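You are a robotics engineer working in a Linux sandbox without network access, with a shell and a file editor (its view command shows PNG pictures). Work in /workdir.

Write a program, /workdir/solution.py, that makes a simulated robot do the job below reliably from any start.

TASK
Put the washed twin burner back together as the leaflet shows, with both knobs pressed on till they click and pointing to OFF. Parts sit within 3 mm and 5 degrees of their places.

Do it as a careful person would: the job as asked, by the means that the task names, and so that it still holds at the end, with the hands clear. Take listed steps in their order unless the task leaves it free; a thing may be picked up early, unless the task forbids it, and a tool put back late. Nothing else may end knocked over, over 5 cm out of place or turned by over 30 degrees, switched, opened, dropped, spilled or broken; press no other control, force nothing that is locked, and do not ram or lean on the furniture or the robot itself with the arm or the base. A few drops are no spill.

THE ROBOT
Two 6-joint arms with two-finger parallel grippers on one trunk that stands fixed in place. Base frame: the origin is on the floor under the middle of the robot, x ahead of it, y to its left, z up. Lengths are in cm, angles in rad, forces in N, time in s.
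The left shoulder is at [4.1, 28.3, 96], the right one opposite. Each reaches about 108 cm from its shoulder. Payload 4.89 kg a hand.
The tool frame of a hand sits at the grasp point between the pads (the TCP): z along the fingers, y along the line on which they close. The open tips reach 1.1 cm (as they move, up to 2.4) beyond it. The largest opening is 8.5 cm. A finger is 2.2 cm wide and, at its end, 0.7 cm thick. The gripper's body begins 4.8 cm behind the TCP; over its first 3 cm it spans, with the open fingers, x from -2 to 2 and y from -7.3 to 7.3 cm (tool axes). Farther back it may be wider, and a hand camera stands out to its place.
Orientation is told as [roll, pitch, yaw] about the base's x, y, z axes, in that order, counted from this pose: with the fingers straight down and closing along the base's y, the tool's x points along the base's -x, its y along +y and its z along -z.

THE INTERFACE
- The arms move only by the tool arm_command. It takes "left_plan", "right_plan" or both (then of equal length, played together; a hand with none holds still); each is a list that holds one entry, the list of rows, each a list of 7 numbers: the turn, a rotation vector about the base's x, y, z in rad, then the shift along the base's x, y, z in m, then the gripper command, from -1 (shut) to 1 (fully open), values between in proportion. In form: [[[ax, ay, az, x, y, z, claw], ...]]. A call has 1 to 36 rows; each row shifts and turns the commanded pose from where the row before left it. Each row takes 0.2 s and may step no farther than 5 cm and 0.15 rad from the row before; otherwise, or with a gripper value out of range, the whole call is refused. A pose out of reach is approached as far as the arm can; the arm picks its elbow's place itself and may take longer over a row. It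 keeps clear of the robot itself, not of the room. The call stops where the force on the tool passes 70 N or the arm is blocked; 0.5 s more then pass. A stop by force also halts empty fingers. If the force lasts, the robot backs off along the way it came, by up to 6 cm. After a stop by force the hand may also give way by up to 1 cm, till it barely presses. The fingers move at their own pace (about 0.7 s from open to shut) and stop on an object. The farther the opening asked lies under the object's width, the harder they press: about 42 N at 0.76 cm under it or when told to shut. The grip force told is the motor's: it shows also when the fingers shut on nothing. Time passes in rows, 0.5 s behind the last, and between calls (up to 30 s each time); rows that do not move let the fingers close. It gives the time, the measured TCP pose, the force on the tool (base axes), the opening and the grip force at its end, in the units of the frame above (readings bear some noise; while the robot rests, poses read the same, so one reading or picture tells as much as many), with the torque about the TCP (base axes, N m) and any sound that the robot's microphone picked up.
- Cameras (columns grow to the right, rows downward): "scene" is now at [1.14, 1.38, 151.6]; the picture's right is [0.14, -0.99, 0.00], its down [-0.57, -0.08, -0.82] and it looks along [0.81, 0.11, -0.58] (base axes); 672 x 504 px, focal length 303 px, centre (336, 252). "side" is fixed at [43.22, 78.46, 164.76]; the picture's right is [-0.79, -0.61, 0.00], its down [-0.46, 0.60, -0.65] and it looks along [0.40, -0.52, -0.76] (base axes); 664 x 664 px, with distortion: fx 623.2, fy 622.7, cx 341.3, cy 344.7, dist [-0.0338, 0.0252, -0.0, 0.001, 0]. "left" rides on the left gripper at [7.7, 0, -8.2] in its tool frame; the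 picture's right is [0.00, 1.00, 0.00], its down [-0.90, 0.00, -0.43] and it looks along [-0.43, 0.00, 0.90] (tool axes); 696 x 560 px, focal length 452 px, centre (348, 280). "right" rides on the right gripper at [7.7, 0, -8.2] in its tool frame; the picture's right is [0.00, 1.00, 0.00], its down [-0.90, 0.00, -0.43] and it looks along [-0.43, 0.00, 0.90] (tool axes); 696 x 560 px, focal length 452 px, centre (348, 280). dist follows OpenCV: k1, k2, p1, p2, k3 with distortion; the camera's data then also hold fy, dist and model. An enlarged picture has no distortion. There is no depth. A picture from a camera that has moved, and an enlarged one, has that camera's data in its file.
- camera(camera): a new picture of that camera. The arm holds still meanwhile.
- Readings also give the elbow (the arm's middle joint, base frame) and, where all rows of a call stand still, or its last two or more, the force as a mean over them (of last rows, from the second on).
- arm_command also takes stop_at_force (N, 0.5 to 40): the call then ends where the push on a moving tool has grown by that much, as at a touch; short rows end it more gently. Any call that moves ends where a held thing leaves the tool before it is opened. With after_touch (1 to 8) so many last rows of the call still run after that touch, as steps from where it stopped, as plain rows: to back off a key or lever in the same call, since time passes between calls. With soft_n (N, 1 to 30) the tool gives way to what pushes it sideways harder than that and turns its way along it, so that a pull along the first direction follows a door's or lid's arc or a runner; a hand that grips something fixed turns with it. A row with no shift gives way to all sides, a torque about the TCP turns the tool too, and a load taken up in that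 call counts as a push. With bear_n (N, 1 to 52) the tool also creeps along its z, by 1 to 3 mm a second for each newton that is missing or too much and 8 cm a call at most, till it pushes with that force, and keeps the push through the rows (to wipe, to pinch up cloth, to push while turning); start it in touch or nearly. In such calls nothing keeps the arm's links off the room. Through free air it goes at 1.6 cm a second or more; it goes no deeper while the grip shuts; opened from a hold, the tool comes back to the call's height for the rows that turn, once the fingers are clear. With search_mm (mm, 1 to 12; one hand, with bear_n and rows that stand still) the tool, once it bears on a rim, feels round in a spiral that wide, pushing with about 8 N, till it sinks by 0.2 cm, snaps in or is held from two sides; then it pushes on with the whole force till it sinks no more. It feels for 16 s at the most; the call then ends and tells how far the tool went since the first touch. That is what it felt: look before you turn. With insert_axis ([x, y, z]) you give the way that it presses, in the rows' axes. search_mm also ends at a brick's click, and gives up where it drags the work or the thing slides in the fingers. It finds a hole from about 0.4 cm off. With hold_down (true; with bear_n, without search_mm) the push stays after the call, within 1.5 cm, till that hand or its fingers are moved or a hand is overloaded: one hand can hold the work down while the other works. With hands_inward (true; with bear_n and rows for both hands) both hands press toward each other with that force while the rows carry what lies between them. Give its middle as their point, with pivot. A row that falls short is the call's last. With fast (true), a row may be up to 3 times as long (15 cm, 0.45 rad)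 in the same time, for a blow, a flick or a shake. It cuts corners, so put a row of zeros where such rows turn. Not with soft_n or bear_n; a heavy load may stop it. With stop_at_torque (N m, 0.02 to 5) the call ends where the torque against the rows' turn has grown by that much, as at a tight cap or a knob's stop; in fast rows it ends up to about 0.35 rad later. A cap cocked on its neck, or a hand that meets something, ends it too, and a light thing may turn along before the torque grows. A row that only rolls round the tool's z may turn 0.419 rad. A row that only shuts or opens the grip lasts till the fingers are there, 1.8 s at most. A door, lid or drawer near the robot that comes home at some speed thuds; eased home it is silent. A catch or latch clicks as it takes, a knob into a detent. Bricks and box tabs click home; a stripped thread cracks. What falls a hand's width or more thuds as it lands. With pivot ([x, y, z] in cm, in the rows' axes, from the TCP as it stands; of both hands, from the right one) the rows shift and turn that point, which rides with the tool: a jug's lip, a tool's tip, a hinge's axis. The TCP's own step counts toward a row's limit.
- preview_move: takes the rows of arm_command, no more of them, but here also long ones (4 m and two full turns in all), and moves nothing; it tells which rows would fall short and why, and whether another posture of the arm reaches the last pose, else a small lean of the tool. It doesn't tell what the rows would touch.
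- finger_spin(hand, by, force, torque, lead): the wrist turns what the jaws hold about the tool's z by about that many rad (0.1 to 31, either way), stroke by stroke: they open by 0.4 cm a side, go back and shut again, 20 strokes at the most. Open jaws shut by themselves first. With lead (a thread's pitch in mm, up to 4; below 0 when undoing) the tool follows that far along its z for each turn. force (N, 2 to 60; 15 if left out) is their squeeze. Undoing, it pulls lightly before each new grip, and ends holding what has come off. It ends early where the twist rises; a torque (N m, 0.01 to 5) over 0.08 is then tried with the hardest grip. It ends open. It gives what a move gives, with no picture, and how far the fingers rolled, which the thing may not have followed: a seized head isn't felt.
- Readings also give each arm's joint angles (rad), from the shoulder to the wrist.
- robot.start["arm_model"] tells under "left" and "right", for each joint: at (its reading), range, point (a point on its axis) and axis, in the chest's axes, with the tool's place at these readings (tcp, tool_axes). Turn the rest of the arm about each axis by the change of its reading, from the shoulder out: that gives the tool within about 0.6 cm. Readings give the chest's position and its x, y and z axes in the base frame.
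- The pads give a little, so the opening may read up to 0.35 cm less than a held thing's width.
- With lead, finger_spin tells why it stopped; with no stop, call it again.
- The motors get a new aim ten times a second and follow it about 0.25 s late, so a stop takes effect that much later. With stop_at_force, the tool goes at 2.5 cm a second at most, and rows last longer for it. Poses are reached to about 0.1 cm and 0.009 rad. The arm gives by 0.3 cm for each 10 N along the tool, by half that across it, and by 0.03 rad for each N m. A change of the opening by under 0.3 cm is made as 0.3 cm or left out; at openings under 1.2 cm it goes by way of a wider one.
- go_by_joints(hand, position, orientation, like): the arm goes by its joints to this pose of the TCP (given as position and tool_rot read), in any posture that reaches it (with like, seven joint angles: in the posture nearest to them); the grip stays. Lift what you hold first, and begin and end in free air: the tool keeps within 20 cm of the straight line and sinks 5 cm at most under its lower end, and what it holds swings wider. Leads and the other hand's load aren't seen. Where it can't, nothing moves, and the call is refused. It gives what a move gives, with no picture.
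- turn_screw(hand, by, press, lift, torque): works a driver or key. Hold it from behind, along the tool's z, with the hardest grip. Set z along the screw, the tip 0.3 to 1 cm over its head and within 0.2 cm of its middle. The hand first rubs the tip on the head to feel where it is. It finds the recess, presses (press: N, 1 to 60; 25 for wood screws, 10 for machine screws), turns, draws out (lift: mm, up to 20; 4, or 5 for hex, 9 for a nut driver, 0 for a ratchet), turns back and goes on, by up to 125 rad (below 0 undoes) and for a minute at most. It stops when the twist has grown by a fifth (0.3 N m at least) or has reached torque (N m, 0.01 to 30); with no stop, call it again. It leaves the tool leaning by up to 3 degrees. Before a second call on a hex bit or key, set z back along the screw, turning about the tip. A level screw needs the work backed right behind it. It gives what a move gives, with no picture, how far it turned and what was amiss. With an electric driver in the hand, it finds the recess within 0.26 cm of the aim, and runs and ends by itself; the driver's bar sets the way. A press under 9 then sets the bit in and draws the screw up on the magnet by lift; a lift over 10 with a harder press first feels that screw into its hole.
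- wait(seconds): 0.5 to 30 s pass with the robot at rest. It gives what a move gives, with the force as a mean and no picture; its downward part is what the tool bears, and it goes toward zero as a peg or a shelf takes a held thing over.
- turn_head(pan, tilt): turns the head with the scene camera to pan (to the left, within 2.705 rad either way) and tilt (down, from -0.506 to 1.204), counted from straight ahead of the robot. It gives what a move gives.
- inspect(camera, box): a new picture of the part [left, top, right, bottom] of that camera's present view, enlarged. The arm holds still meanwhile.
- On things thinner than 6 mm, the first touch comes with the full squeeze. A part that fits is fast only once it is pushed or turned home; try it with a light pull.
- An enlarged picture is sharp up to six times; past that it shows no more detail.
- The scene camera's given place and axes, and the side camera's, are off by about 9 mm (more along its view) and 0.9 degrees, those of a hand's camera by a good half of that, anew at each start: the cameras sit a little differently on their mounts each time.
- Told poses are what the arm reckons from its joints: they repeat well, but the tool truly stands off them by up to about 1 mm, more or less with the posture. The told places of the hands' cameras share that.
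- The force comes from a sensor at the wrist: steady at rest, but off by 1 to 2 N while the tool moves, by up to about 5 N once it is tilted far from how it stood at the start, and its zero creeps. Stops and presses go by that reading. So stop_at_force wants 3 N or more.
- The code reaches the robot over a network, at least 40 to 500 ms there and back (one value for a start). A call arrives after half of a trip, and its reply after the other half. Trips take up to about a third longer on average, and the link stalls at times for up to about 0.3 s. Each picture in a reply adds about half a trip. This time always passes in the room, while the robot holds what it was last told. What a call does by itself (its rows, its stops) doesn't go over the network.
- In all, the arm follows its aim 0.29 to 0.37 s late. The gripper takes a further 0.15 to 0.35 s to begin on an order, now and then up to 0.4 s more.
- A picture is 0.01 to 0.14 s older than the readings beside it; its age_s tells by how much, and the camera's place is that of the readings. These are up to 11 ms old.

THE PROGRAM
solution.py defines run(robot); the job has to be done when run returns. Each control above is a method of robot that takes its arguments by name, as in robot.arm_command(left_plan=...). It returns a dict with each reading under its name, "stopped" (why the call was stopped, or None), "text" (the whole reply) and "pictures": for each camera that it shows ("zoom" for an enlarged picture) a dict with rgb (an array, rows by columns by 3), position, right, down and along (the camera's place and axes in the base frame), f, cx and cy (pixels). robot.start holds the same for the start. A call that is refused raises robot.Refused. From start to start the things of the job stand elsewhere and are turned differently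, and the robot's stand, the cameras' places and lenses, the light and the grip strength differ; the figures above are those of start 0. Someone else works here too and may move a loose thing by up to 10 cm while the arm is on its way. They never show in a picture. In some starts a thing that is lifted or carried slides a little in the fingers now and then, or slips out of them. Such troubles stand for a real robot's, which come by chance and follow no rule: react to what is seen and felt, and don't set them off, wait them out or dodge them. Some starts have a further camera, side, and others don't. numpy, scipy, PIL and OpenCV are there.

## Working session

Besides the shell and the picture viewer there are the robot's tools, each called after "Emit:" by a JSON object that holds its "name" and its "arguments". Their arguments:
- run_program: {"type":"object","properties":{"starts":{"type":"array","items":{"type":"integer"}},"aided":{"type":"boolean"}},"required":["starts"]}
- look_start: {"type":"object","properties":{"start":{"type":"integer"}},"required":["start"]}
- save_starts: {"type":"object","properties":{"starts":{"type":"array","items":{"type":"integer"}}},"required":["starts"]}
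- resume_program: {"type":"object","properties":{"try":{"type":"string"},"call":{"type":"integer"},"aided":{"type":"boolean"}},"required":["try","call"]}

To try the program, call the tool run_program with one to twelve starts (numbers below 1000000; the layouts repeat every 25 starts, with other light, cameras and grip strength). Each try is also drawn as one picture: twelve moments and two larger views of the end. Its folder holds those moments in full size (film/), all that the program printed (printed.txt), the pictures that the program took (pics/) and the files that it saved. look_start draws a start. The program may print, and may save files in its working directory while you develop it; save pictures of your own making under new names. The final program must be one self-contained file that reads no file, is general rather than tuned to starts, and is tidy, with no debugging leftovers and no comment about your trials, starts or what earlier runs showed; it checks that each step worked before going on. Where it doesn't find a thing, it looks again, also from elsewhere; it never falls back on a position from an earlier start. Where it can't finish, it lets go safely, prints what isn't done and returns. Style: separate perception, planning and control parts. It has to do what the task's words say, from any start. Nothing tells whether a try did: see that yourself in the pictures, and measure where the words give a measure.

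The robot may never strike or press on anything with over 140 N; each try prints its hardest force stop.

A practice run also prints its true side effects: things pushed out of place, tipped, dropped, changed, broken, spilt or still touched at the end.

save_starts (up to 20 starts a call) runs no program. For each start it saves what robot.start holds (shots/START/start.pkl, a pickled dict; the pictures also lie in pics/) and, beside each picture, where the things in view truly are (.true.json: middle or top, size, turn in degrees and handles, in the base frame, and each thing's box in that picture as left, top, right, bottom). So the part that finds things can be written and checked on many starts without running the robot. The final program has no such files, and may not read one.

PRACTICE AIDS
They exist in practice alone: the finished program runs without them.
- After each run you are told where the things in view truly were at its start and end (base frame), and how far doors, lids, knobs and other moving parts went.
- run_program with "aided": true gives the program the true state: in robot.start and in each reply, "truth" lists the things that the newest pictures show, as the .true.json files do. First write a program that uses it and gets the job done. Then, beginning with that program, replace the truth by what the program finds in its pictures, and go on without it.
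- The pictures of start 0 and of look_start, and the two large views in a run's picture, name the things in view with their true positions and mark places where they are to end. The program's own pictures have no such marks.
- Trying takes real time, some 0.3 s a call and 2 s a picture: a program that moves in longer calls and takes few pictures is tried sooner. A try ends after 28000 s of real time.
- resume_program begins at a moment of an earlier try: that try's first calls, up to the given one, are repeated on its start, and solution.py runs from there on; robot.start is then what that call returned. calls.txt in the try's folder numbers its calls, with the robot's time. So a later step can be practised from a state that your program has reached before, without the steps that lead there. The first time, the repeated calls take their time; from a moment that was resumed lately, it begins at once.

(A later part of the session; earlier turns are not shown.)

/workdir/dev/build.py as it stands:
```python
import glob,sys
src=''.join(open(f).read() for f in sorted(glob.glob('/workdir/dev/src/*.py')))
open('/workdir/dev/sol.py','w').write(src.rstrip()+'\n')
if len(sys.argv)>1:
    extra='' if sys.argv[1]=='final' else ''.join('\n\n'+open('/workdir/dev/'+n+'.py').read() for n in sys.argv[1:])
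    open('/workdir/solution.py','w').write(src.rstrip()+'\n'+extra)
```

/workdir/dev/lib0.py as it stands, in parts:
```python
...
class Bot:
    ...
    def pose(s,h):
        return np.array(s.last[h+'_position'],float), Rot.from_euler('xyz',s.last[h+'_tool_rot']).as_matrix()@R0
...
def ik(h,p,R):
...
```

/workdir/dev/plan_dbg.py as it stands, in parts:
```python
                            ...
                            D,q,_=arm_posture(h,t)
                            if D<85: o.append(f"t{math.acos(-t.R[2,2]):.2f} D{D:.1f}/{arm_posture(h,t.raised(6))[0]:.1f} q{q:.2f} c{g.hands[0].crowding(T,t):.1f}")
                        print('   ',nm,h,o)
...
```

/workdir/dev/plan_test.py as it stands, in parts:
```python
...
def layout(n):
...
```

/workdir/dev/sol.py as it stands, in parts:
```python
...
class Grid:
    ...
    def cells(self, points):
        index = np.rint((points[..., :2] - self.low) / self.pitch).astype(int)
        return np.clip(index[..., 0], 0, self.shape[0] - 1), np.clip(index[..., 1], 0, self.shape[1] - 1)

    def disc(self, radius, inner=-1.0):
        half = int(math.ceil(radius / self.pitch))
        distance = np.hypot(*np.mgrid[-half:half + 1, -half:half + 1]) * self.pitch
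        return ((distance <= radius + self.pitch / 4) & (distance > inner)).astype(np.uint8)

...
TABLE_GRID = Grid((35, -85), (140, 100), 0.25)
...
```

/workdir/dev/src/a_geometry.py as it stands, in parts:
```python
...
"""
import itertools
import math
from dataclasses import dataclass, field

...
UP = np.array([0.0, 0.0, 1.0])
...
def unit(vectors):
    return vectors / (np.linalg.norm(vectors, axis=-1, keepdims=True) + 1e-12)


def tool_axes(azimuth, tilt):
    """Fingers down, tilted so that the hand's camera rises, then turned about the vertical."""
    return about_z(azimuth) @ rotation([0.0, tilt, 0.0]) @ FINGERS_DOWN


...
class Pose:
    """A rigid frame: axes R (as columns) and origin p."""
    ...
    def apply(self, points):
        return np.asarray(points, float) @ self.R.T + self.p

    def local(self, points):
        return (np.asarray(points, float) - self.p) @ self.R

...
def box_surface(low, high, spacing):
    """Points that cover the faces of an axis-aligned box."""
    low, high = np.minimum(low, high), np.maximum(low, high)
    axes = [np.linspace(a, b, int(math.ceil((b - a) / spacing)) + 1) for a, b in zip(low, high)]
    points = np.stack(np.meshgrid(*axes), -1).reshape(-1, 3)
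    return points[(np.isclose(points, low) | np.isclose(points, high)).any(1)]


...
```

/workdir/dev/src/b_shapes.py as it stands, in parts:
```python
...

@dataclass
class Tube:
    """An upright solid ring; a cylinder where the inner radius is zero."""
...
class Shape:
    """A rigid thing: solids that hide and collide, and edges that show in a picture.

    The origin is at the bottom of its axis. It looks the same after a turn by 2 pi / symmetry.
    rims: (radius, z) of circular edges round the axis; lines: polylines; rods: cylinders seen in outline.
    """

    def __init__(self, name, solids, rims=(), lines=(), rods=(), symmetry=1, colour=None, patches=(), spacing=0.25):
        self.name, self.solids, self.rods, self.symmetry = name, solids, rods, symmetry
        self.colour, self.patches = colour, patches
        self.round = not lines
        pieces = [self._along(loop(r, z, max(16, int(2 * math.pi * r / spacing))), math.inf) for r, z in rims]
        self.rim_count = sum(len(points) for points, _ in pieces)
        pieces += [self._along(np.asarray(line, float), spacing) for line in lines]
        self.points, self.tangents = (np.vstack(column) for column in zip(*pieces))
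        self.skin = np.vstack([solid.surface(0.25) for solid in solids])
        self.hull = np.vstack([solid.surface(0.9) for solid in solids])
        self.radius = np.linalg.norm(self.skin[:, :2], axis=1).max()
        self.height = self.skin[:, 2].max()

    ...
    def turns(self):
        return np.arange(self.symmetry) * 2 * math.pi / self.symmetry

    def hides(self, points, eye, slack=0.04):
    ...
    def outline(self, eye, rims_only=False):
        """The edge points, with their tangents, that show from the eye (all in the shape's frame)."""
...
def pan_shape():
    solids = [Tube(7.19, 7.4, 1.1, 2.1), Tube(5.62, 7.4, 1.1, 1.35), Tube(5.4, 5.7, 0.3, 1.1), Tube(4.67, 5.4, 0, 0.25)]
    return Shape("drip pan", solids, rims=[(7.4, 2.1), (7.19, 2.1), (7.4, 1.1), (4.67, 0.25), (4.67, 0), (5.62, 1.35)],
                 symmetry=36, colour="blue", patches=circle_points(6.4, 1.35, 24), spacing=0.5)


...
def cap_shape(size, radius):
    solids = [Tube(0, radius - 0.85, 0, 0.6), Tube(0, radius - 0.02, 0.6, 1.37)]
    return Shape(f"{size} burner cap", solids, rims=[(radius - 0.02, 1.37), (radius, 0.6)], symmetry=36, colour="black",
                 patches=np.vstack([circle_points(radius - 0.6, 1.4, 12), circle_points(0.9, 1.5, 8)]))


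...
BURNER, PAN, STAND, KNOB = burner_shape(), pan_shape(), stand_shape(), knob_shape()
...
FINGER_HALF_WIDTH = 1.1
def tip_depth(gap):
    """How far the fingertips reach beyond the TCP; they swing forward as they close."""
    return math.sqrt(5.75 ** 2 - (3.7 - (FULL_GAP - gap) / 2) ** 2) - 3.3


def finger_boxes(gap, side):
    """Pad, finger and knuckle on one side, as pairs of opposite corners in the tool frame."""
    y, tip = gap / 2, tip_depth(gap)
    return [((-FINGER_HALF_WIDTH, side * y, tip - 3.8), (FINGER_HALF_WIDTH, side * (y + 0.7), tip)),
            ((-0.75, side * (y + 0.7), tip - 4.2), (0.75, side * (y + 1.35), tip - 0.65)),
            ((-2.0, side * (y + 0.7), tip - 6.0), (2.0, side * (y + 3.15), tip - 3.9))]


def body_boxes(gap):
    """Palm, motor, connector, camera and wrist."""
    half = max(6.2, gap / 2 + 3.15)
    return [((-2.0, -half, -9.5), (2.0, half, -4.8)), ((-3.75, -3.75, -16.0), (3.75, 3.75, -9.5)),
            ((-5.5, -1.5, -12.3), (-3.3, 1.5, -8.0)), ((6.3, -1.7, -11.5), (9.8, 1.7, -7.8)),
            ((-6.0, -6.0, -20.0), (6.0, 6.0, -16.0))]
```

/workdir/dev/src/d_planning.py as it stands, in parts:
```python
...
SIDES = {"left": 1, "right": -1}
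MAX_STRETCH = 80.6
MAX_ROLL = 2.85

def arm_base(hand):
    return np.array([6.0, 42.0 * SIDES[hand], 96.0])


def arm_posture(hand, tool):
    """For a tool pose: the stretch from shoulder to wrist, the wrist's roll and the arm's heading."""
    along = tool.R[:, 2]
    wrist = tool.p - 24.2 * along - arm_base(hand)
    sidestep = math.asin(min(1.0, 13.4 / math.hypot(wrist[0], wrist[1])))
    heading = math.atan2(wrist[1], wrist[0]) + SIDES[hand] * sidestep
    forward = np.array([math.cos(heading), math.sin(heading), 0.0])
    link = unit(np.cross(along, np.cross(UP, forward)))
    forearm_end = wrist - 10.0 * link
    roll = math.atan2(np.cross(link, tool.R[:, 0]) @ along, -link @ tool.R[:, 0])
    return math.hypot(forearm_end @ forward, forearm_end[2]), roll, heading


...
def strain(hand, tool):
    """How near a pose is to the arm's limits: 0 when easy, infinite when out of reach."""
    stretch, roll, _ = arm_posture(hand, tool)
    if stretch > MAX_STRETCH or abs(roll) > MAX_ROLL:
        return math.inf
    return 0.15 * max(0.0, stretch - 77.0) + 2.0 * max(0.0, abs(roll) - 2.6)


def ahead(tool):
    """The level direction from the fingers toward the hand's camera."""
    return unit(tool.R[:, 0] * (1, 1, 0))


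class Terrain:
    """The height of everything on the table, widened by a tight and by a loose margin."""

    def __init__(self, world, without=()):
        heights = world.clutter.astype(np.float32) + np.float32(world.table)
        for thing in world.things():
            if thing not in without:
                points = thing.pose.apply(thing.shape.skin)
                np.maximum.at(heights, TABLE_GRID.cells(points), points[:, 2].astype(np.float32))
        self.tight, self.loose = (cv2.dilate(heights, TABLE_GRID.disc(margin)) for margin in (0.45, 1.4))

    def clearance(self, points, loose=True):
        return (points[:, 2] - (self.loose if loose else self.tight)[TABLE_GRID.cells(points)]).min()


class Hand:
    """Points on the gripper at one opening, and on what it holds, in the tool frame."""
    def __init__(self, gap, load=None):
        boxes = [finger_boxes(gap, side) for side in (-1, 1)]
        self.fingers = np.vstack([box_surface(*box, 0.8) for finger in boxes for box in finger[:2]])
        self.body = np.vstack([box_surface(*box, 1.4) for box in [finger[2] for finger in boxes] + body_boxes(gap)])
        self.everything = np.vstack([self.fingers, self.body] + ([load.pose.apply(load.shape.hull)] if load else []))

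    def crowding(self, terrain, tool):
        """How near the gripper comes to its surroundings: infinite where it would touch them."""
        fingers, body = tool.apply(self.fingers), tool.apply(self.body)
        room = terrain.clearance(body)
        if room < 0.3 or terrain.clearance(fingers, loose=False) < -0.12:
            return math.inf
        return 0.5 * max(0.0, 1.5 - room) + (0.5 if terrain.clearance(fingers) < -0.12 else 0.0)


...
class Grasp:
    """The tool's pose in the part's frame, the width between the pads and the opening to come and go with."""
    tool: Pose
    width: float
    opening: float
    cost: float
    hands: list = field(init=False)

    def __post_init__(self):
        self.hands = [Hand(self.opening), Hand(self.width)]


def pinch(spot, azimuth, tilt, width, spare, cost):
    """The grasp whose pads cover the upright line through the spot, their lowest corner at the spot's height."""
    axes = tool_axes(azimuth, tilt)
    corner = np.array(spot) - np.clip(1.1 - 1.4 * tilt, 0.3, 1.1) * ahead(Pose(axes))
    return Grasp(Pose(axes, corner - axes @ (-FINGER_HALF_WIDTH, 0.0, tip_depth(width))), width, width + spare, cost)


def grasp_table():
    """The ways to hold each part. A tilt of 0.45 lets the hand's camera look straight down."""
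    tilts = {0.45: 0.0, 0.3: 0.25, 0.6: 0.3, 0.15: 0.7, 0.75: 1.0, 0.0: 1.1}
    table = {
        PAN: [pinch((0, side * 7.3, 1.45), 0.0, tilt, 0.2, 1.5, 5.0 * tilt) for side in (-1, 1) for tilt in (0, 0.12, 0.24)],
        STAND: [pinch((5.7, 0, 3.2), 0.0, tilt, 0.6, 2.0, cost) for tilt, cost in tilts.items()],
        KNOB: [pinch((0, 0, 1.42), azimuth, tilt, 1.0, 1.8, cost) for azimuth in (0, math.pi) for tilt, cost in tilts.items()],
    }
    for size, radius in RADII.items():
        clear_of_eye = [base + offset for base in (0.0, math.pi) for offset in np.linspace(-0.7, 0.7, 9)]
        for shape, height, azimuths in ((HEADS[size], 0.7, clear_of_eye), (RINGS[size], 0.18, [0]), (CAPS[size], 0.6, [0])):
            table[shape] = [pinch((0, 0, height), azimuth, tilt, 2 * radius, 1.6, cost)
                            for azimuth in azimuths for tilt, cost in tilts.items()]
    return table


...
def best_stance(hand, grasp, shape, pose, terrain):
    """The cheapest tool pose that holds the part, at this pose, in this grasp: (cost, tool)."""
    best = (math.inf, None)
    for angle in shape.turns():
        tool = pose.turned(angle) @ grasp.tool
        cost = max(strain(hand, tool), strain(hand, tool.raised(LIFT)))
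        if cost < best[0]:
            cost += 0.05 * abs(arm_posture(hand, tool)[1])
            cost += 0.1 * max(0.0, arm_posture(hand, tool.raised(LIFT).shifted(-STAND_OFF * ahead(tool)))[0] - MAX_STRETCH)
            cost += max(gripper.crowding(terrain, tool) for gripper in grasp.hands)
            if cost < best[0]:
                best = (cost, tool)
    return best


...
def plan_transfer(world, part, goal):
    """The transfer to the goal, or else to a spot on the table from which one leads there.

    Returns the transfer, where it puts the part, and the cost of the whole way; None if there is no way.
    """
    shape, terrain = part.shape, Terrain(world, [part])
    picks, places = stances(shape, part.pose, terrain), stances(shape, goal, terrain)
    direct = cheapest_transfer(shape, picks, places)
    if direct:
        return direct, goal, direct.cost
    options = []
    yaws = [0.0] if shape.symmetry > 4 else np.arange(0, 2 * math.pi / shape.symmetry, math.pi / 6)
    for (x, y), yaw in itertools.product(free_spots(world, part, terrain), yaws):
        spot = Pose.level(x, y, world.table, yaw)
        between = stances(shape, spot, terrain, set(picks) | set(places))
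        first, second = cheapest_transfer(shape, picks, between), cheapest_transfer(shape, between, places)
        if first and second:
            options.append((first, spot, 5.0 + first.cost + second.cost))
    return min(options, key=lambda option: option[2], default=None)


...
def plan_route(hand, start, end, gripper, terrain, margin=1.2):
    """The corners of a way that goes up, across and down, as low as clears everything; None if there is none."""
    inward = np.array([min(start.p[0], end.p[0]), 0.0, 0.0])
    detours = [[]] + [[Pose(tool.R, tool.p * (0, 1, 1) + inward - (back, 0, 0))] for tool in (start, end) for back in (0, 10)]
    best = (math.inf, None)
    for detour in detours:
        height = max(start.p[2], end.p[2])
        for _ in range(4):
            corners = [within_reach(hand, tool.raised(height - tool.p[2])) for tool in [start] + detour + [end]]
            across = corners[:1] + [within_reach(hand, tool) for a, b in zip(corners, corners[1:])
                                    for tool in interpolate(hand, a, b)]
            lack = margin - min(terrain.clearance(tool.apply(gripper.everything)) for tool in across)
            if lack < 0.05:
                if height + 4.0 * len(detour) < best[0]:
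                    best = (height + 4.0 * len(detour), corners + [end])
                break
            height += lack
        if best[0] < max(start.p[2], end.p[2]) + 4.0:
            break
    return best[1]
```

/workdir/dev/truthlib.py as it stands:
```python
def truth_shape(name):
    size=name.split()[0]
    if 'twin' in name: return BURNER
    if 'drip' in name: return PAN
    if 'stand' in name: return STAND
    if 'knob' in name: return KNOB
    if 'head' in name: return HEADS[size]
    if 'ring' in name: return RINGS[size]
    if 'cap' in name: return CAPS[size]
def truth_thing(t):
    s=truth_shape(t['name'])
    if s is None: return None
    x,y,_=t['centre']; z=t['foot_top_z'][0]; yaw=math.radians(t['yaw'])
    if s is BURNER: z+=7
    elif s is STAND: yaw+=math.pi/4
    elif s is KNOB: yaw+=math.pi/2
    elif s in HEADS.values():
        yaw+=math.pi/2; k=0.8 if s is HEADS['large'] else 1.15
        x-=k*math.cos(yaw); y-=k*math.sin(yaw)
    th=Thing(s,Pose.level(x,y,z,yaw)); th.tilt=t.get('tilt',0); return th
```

```bash
cd /workdir/dev; python3 - <<'EOF'
import re
def sub(f,a,b):
    s=open(f).read(); assert s.count(a)==1,(f,a,s.count(a)); open(f,'w').write(s.replace(a,b))
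f='src/b_shapes.py'
sub(f,'''    The origin is at the bottom of its axis. It looks the same after a turn by 2 pi / symmetry.
    rims: (radius, z) of circular edges round the axis; lines: polylines; rods: cylinders seen in outline.
''','''    The origin is at the bottom of its axis. It looks the same after a turn by 2 pi / symmetry (0: any turn).
    rims: (radius, z) of circular edges round the axis; lines: polylines; rods: cylinders seen in outline;
    patches: points that show its colour.
''')
sub(f,"        self.round = not lines\n","        self.keyed = symmetry in (1, 4)\n")
sub(f,'''        return np.arange(self.symmetry) * 2 * math.pi / self.symmetry
''','''        """Turns about its axis that make no difference to how it is held or seated."""
        return np.linspace(0, 2 * math.pi, self.symmetry if self.keyed else 72, endpoint=False)
''')
sub(f,'symmetry=36, colour="blue"','symmetry=0, colour="blue"')
sub(f,'symmetry=36, colour="black"','symmetry=0, colour="black"')
sub(f,'''            ((-2.0, side * (y + 0.7), tip - 6.0), (2.0, side * (y + 3.15), tip - 3.9))]''',
'''            ((-2.0, side * (y + 0.4), tip - 6.0), (2.0, side * (y + 1.6), tip - 3.7)),
            ((-1.4, side * (y + 0.7), tip - 6.5), (1.4, side * (y + 3.15), tip - 4.3))]''')
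sub(f,'"""Pad, finger and knuckle on one side','"""Pad, finger, link and knuckle on one side')
sub(f,'''    return [((-2.0, -half, -9.5), (2.0, half, -4.8)), ((-3.75''','''    return [((-2.0, -4.2, -9.5), (2.0, 4.2, -4.8)), ((-1.4, -half, -9.7), (1.4, half, -4.8)),
            ((-3.75''')
sub(f,'"""Palm, motor,','"""Palm, couplers, motor,')
f='src/d_planning.py'
sub(f,'MAX_ROLL = 2.85','MAX_ROLL = 2.99')
sub(f,'''    along = tool.R[:, 2]
    wrist = tool.p - 24.2 * along - arm_base(hand)
    sidestep = math.asin(min(1.0, 13.4 / math.hypot(wrist[0], wrist[1])))
    heading = math.atan2(wrist[1], wrist[0]) + SIDES[hand] * sidestep
    forward = np.array([math.cos(heading), math.sin(heading), 0.0])
    link = unit(np.cross(along, np.cross(UP, forward)))
    forearm_end = wrist - 10.0 * link
    roll = math.atan2(np.cross(link, tool.R[:, 0]) @ along, -link @ tool.R[:, 0])
    return math.hypot(forearm_end @ forward, forearm_end[2]), roll, heading
''','''    x, y, z = tool.p - 24.2 * tool.R[:, 2] - arm_base(hand)
    heading = math.atan2(y, x) + SIDES[hand] * math.asin(min(1.0, 13.4 / math.hypot(x, y)))
    forward = np.array([math.cos(heading), math.sin(heading), 0.0])
    pitch = math.atan2(tool.R[:, 2] @ forward, -tool.R[2, 2])
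    link = math.cos(pitch) * forward + math.sin(pitch) * UP
    stretch = math.hypot(x * forward[0] + y * forward[1] - 10.0 * math.cos(pitch), z - 10.0 * math.sin(pitch))
    return stretch, math.atan2(-link @ tool.R[:, 1], -link @ tool.R[:, 0]), heading
''')
sub(f,"2.0 * max(0.0, abs(roll) - 2.6)","2.5 * max(0.0, abs(roll) - 2.7)")
sub(f,'''widened by a tight and by a loose margin."""''','''widened by a tight, a safe and a wide margin."""''')
sub(f,'''        self.tight, self.loose = (cv2.dilate(heights, TABLE_GRID.disc(margin)) for margin in (0.45, 1.4))

    def clearance(self, points, loose=True):
        return (points[:, 2] - (self.loose if loose else self.tight)[TABLE_GRID.cells(points)]).min()
''','''        self.tight, self.safe, self.wide = (cv2.dilate(heights, TABLE_GRID.disc(margin)) for margin in (0.45, 0.8, 1.5))


def clearance(points, heights):
    return (points[:, 2] - heights[TABLE_GRID.cells(points)]).min()
''')
sub(f,'''        self.body = np.vstack([box_surface(*box, 1.4) for box in [finger[2] for finger in boxes] + body_boxes(gap)])''',
'''        self.body = np.vstack([box_surface(*box, 1.2) for box in boxes[0][2:] + boxes[1][2:] + body_boxes(gap)])''')
sub(f,'''        room = terrain.clearance(body)
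        if room < 0.3 or terrain.clearance(fingers, loose=False) < -0.12:
            return math.inf
        return 0.5 * max(0.0, 1.5 - room) + (0.5 if terrain.clearance(fingers) < -0.12 else 0.0)
''','''        if clearance(body, terrain.safe) < 0.4 or clearance(fingers, terrain.tight) < -0.12:
            return math.inf
        return 0.6 * np.clip(1.5 - clearance(body, terrain.wide), 0, 2.5) + 0.5 * (clearance(fingers, terrain.wide) < -0.12)
''')
sub(f,'''    hands: list = field(init=False)

    def __post_init__(self):
        self.hands = [Hand(self.opening), Hand(self.width)]
''','''
    def crowding(self, terrain, tool):
        return max(empty_hand(gap).crowding(terrain, tool) for gap in (self.opening, self.width))
''')
sub(f,'''@dataclass
class Grasp:''','''@functools.lru_cache(maxsize=None)
def empty_hand(gap):
    return Hand(gap)


@dataclass
class Grasp:''')
sub(f,"cost += max(gripper.crowding(terrain, tool) for gripper in grasp.hands)","cost += grasp.crowding(terrain, tool)")
sub(f,"np.clip(1.1 - 1.4 * tilt, 0.3, 1.1) * ahead(Pose(axes))","np.clip(1.1 - 1.4 * tilt, 0.3, 1.1) * ahead(Pose(axes))")
sub(f,'''        STAND: [pinch((5.7, 0, 3.2), 0.0, tilt, 0.6, 2.0, cost) for tilt, cost in tilts.items()],
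        KNOB: [pinch((0, 0, 1.42), azimuth, tilt, 1.0, 1.8, cost) for azimuth in (0, math.pi) for tilt, cost in tilts.items()],
    }
''','''        STAND: [pinch((5.7, 0, 3.2), azimuth, side * tilt, 0.6, 2.0, cost + extra)
                for azimuth, side, extra in ((0.0, 1, 0.0), (math.pi, -1, 1.2)) for tilt, cost in tilts.items()],
        KNOB: [pinch((0, 0, 0.18), base + offset, tilt, 3.6, 1.6, cost + 0.1 * abs(offset))
               for base in (0.0, math.pi) for offset in np.linspace(-1.0, 1.0, 15) for tilt, cost in tilts.items()],
    }
''')
sub(f,'''    corner = np.array(spot) - np.clip(1.1 - 1.4 * tilt, 0.3, 1.1) * ahead(Pose(axes))
    return Grasp(Pose(axes, corner - axes @ (-FINGER_HALF_WIDTH, 0.0, tip_depth(width))), width, width + spare, cost)''',
'''    low_side = 1 if tilt < 0 else -1
    corner = np.array(spot) + low_side * max(0.3, FINGER_HALF_WIDTH - 1.4 * abs(tilt)) * ahead(Pose(axes))
    tcp = corner - axes @ (low_side * FINGER_HALF_WIDTH, 0.0, tip_depth(width))
    return Grasp(Pose(axes, tcp), width, width + spare, cost)''')
sub(f,"yaws = [0.0] if shape.symmetry > 4 else np.arange(0, 2 * math.pi / shape.symmetry, math.pi / 6)","yaws = np.arange(0, 2 * math.pi / shape.symmetry, math.pi / 6) if shape.keyed else [0.0]")
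sub(f,"min(terrain.clearance(tool.apply(gripper.everything)) for tool in across)","min(clearance(tool.apply(gripper.everything), terrain.wide) for tool in across)")
sub('src/a_geometry.py','import itertools','import functools\nimport itertools')
sub('src/a_geometry.py','from dataclasses import dataclass, field','from dataclasses import dataclass')
EOF
sed -i 's/g.hands\[0\].crowding/g.crowding/' plan_dbg.py
python3 build.py; python3 - <<'EOF'
import sys; sys.path.insert(0,'/workdir/dev')
from sol import *
import lib0
for h in SIDES:
  for az,t in((2.5,.45),(-1,.3),(0.3,-.5)):
    R=tool_axes(az,t); print(np.round(lib0.ik(h,[80,10,85],R),3),np.round(arm_posture(h,Pose(R,[80,10,85])),3))
EOF
python3 plan_test.py
```

```text
[60.347  2.722] [60.347  2.722 -0.182]
[77.233 -0.679] [77.233 -0.679 -0.299]
[62.116  0.566] [62.116  0.566 -0.326]
[77.388  1.962] [77.388  1.962  0.573]
[80.453 -1.376] [80.453 -1.376  0.385]
[69.752 -0.165] [69.752 -0.165  0.488]
import 0.31191182136535645
0 12 L.00/.0 R.00/.2 L.00/1.4 R.45/1.1 L.45/.6 R.45/.7 L.45/.1 R.45/.2 L.45/.2 R.45/.2 R.45/.7 L.45/.7 2s
1 12 L.00/.0 L.00/.2 L.45/.6 L.45/.7 L.45/.7 L.45/.7 L.45/.1 R.60/.9 L.45/.2 R.45/.4 L.45/1.4 L.45/.8 2s
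2 12 L.00/.0 R.24/1.8 L.75/3.8 L.45/.8 L.45/.7 L.45/.7 L.45/.2 R.60/.5 L.45/1.1 R.60/.8 L.45/.8 L.45/.8 1s
3 12 L.00/.0 L.00/.6 L.45/.3 L.45/.7 L.45/.7 L.45/.6 L.45/.1 R.60/.5 L.45/1.2 R.45/.5 L.45/.8 L.45/.7 2s
4 12 L.00/.0 L.00/.9 L.45/.1 L.45/.7 L.45/.6 L.45/.9 L.45/.1 L.45/.2 L.45/.6 R.45/.2 L.45/.8 L.45/.7 2s
5 12 L.00/.0 R.24/1.6 L.45/.2 L.45/.8 L.45/.7 L.45/.7 L.45/.2 R.45/.4 L.60/2.0 R.45/.3 L.45/1.3 R.45/.8 1s
6 12 R.00/.6 L.00/.0 L.45/.2 L.45/1.1 L.45/.6 L.45/.6 L.45/.1 L.15/1.3 R.45/.3 L.45/1.2 L.45/1.1 L.45/2.0 2s
7 12 L.00/.0 R.00*/6.6 L.45/2.2 L.45/1.0 L.45/.7 L.45/.9 L.45/.2 R.60/.6 L.60/1.2 R.45/.5 L.15/2.4 R.45/.8 2s
8 12 L.00/.0 R.00/.4 L.45/.2 R.45/1.4 L.45/.6 R.45/.7 L.45/.1 R.45/.2 L.45/1.2 R.45/.3 L.45/.7 L.60/.6 2s
9 12 L.00/.0 R.00/.1 L.45/.2 R.45/.7 L.45/.7 L.45/.8 L.45/1.2 R.45/.1 L.45/1.2 R.45/.2 L.45/.9 R.45/.7 2s
10 12 L.00/.0 L.00/.0 L.45/.2 L.45/1.6 L.45/.7 L.45/.6 L.45/.1 L.75/3.7 R.45/.6 L.45/.2 L.45/1.2 L.45/.8 2s
11 12 L.00/.0 L.12/1.3 L.45/.2 L.45/.8 L.45/.7 L.45/.9 L.45/.1 R.60/.5 L.45/.2 R.45/.3 L.45/.3 L.75/1.8 1s
12 12 R.00/.1 L.00/.0 L.30/.5 L.30/1.1 L.45/.7 L.45/.6 L.45/.1 L.45/.1 R.45/.2 L.45/.2 L.60/2.0 L.45/1.3 2s
13 12 L.00/.0 R.00/.0 L.45/.2 R.15/1.8 L.45/.6 R.45/.7 L.45/.1 R.45/.2 L.45/.2 R.45/.2 R.45/.7 L.45/.2 2s
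14 12 L.00/.0 R.00*/5.5 L.45/.2 R.45/1.6 L.45/.6 L.45/.7 L.45/.1 L.45/.3 L.45/.2 R.45/.2 L.45/.3 L.45/.2 3s
15 12 L.00/.0 R.00/.5 L.45/.2 R.45/1.9 L.45/.6 L.45/.7 L.45/.1 R.45/.2 L.60/1.7 R.45/.5 L.45/.8 R.45/.8 2s
16 12 L.00/.0 L.00/.2 L.45/.3 L.45/.7 L.45/.6 L.45/.6 L.45/.1 L.45/.2 L.45/.2 R.45/.8 L.45/.2 L.45/.3 2s
17 12 L.00/.0 R.00/.4 L.45/.3 R.45/.8 L.45/.6 L.45/.7 L.45/.1 R.45/.2 L.45/.4 R.45/.3 L.45/.8 R.45/.8 2s
18 12 R.00/.0 L.00/.0 L.45/.1 L.45/1.1 R.45/.7 L.45/.6 L.45/.2 R.60/1.2 R.45/1.2 L.45/.2 R.45*/6.3 R.45*/6.2 8s
19 12 L.00/.0 R.00/.2 L.45/.2 R.45/.7 L.45/.7 R.45/.7 L.45/.2 R.45/.2 L.45/.2 R.45/1.2 R.45/.8 R.45/.3 2s
20 12 L.00/.0 L.00/.1 L.45/.2 L.45/.7 L.45/1.0 L.45/.7 NONE R.45/.2 L.45/.2 R.45/.2 L.30/.8 R.45/.8 2s
21 12 L.00/.0 L.00/.1 L.75/3.8 L.15/1.8 L.45/.6 L.45/.7 L.45/.1 R.60/.5 L.45/.2 R.45/.6 L.45/.8 R.45/.9 2s
22 12 L.00/.0 L.00/.6 L.45/.2 L.45/.9 L.45/.7 L.45/.7 L.45/.2 R.60/1.0 L.45/.2 R.45/.2 L.45/.3 L.60/1.3 1s
23 12 L.00/.0 R.00/.6 L.30/.9 R.60/1.7 L.45/.7 R.45/.7 L.45/.2 R.45/.3 L.45/.2 R.45/.3 L.45/.8 R.60/.8 1s
24 12 L.00/.0 R.00*/5.5 L.45/.2 L.30/2.2 L.45/.7 L.45/.7 L.60/.5 L.45/.2 L.45/.4 R.60/.7 L.45/.3 L.45/.3 2s
```

```bash
cd /workdir/dev; python3 plan_dbg.py 20; python3 - <<'EOF'
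from plan_test import *
w=layout(20); print(w.burner.pose.p,w.burner.pose.yaw)
for p in w.parts: print(p.shape.name,p.pose.p.round(1), w.burner.pose.local(p.pose.p).round(1))
EOF
cd ..; python3 - <<'EOF'
import cv2,glob
a=cv2.imread('/workdir/shots/20/pics/000_scene.png')[200:400,150:560]
b=cv2.resize(a,None,fx=3,fy=3,interpolation=cv2.INTER_CUBIC)
cv2.imwrite('/workdir/view/a.png',b); print(glob.glob('/workdir/shots/20/pics/*.png'))
EOF
```

```text
import 0.32798218727111816
20 large burner cap [104.8  27.6  74. ] 0.19 -> [89.3 26.2 83.5] picks [] places [('left', 0), ('left', 1), ('left', 2), ('left', 3), ('left', 4), ('left', 5)]
    pick left ['t0.45 D79.0/79.1 q2.90 cinf', 't0.30 D82.0/82.3 q2.90 c1.5', 't0.60 D76.5/76.4 q2.91 cinf', 't0.75 D74.5/74.1 q2.93 cinf']
    pick right []
import 0.26888608932495117
[86.6 15.  81. ] -1.5707963267948966
drip pan [75.  56.1 74. ] [-41.1 -11.6  -7. ]
large burner head [68.6 41.7 74. ] [-26.7 -18.   -7. ]
large flame ring [68.8 11.4 74. ] [  3.6 -17.8  -7. ]
large burner cap [104.8  27.6  74. ] [-12.6  18.2  -7. ]
pan stand [96.9 59.9 74. ] [-44.9  10.3  -7. ]
drip pan [ 69.  -20.3  74. ] [ 35.3 -17.6  -7. ]
small burner head [65.5 -5.8 74. ] [ 20.8 -21.1  -7. ]
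small flame ring [65.7 18.7 74. ] [ -3.7 -20.9  -7. ]
small burner cap [ 84.9 -15.6  74. ] [30.6 -1.7 -7. ]
pan stand [ 92.4 -29.6  74. ] [44.6  5.8 -7. ]
knob [67.8 29.6 74. ] [-14.6 -18.8  -7. ]
knob [69.6  3.3 74. ] [ 11.7 -17.   -7. ]
['/workdir/shots/20/pics/000_scene.png', '/workdir/shots/20/pics/000_left.png', '/workdir/shots/20/pics/000_right.png', '/workdir/shots/20/pics/000_side.png']
```

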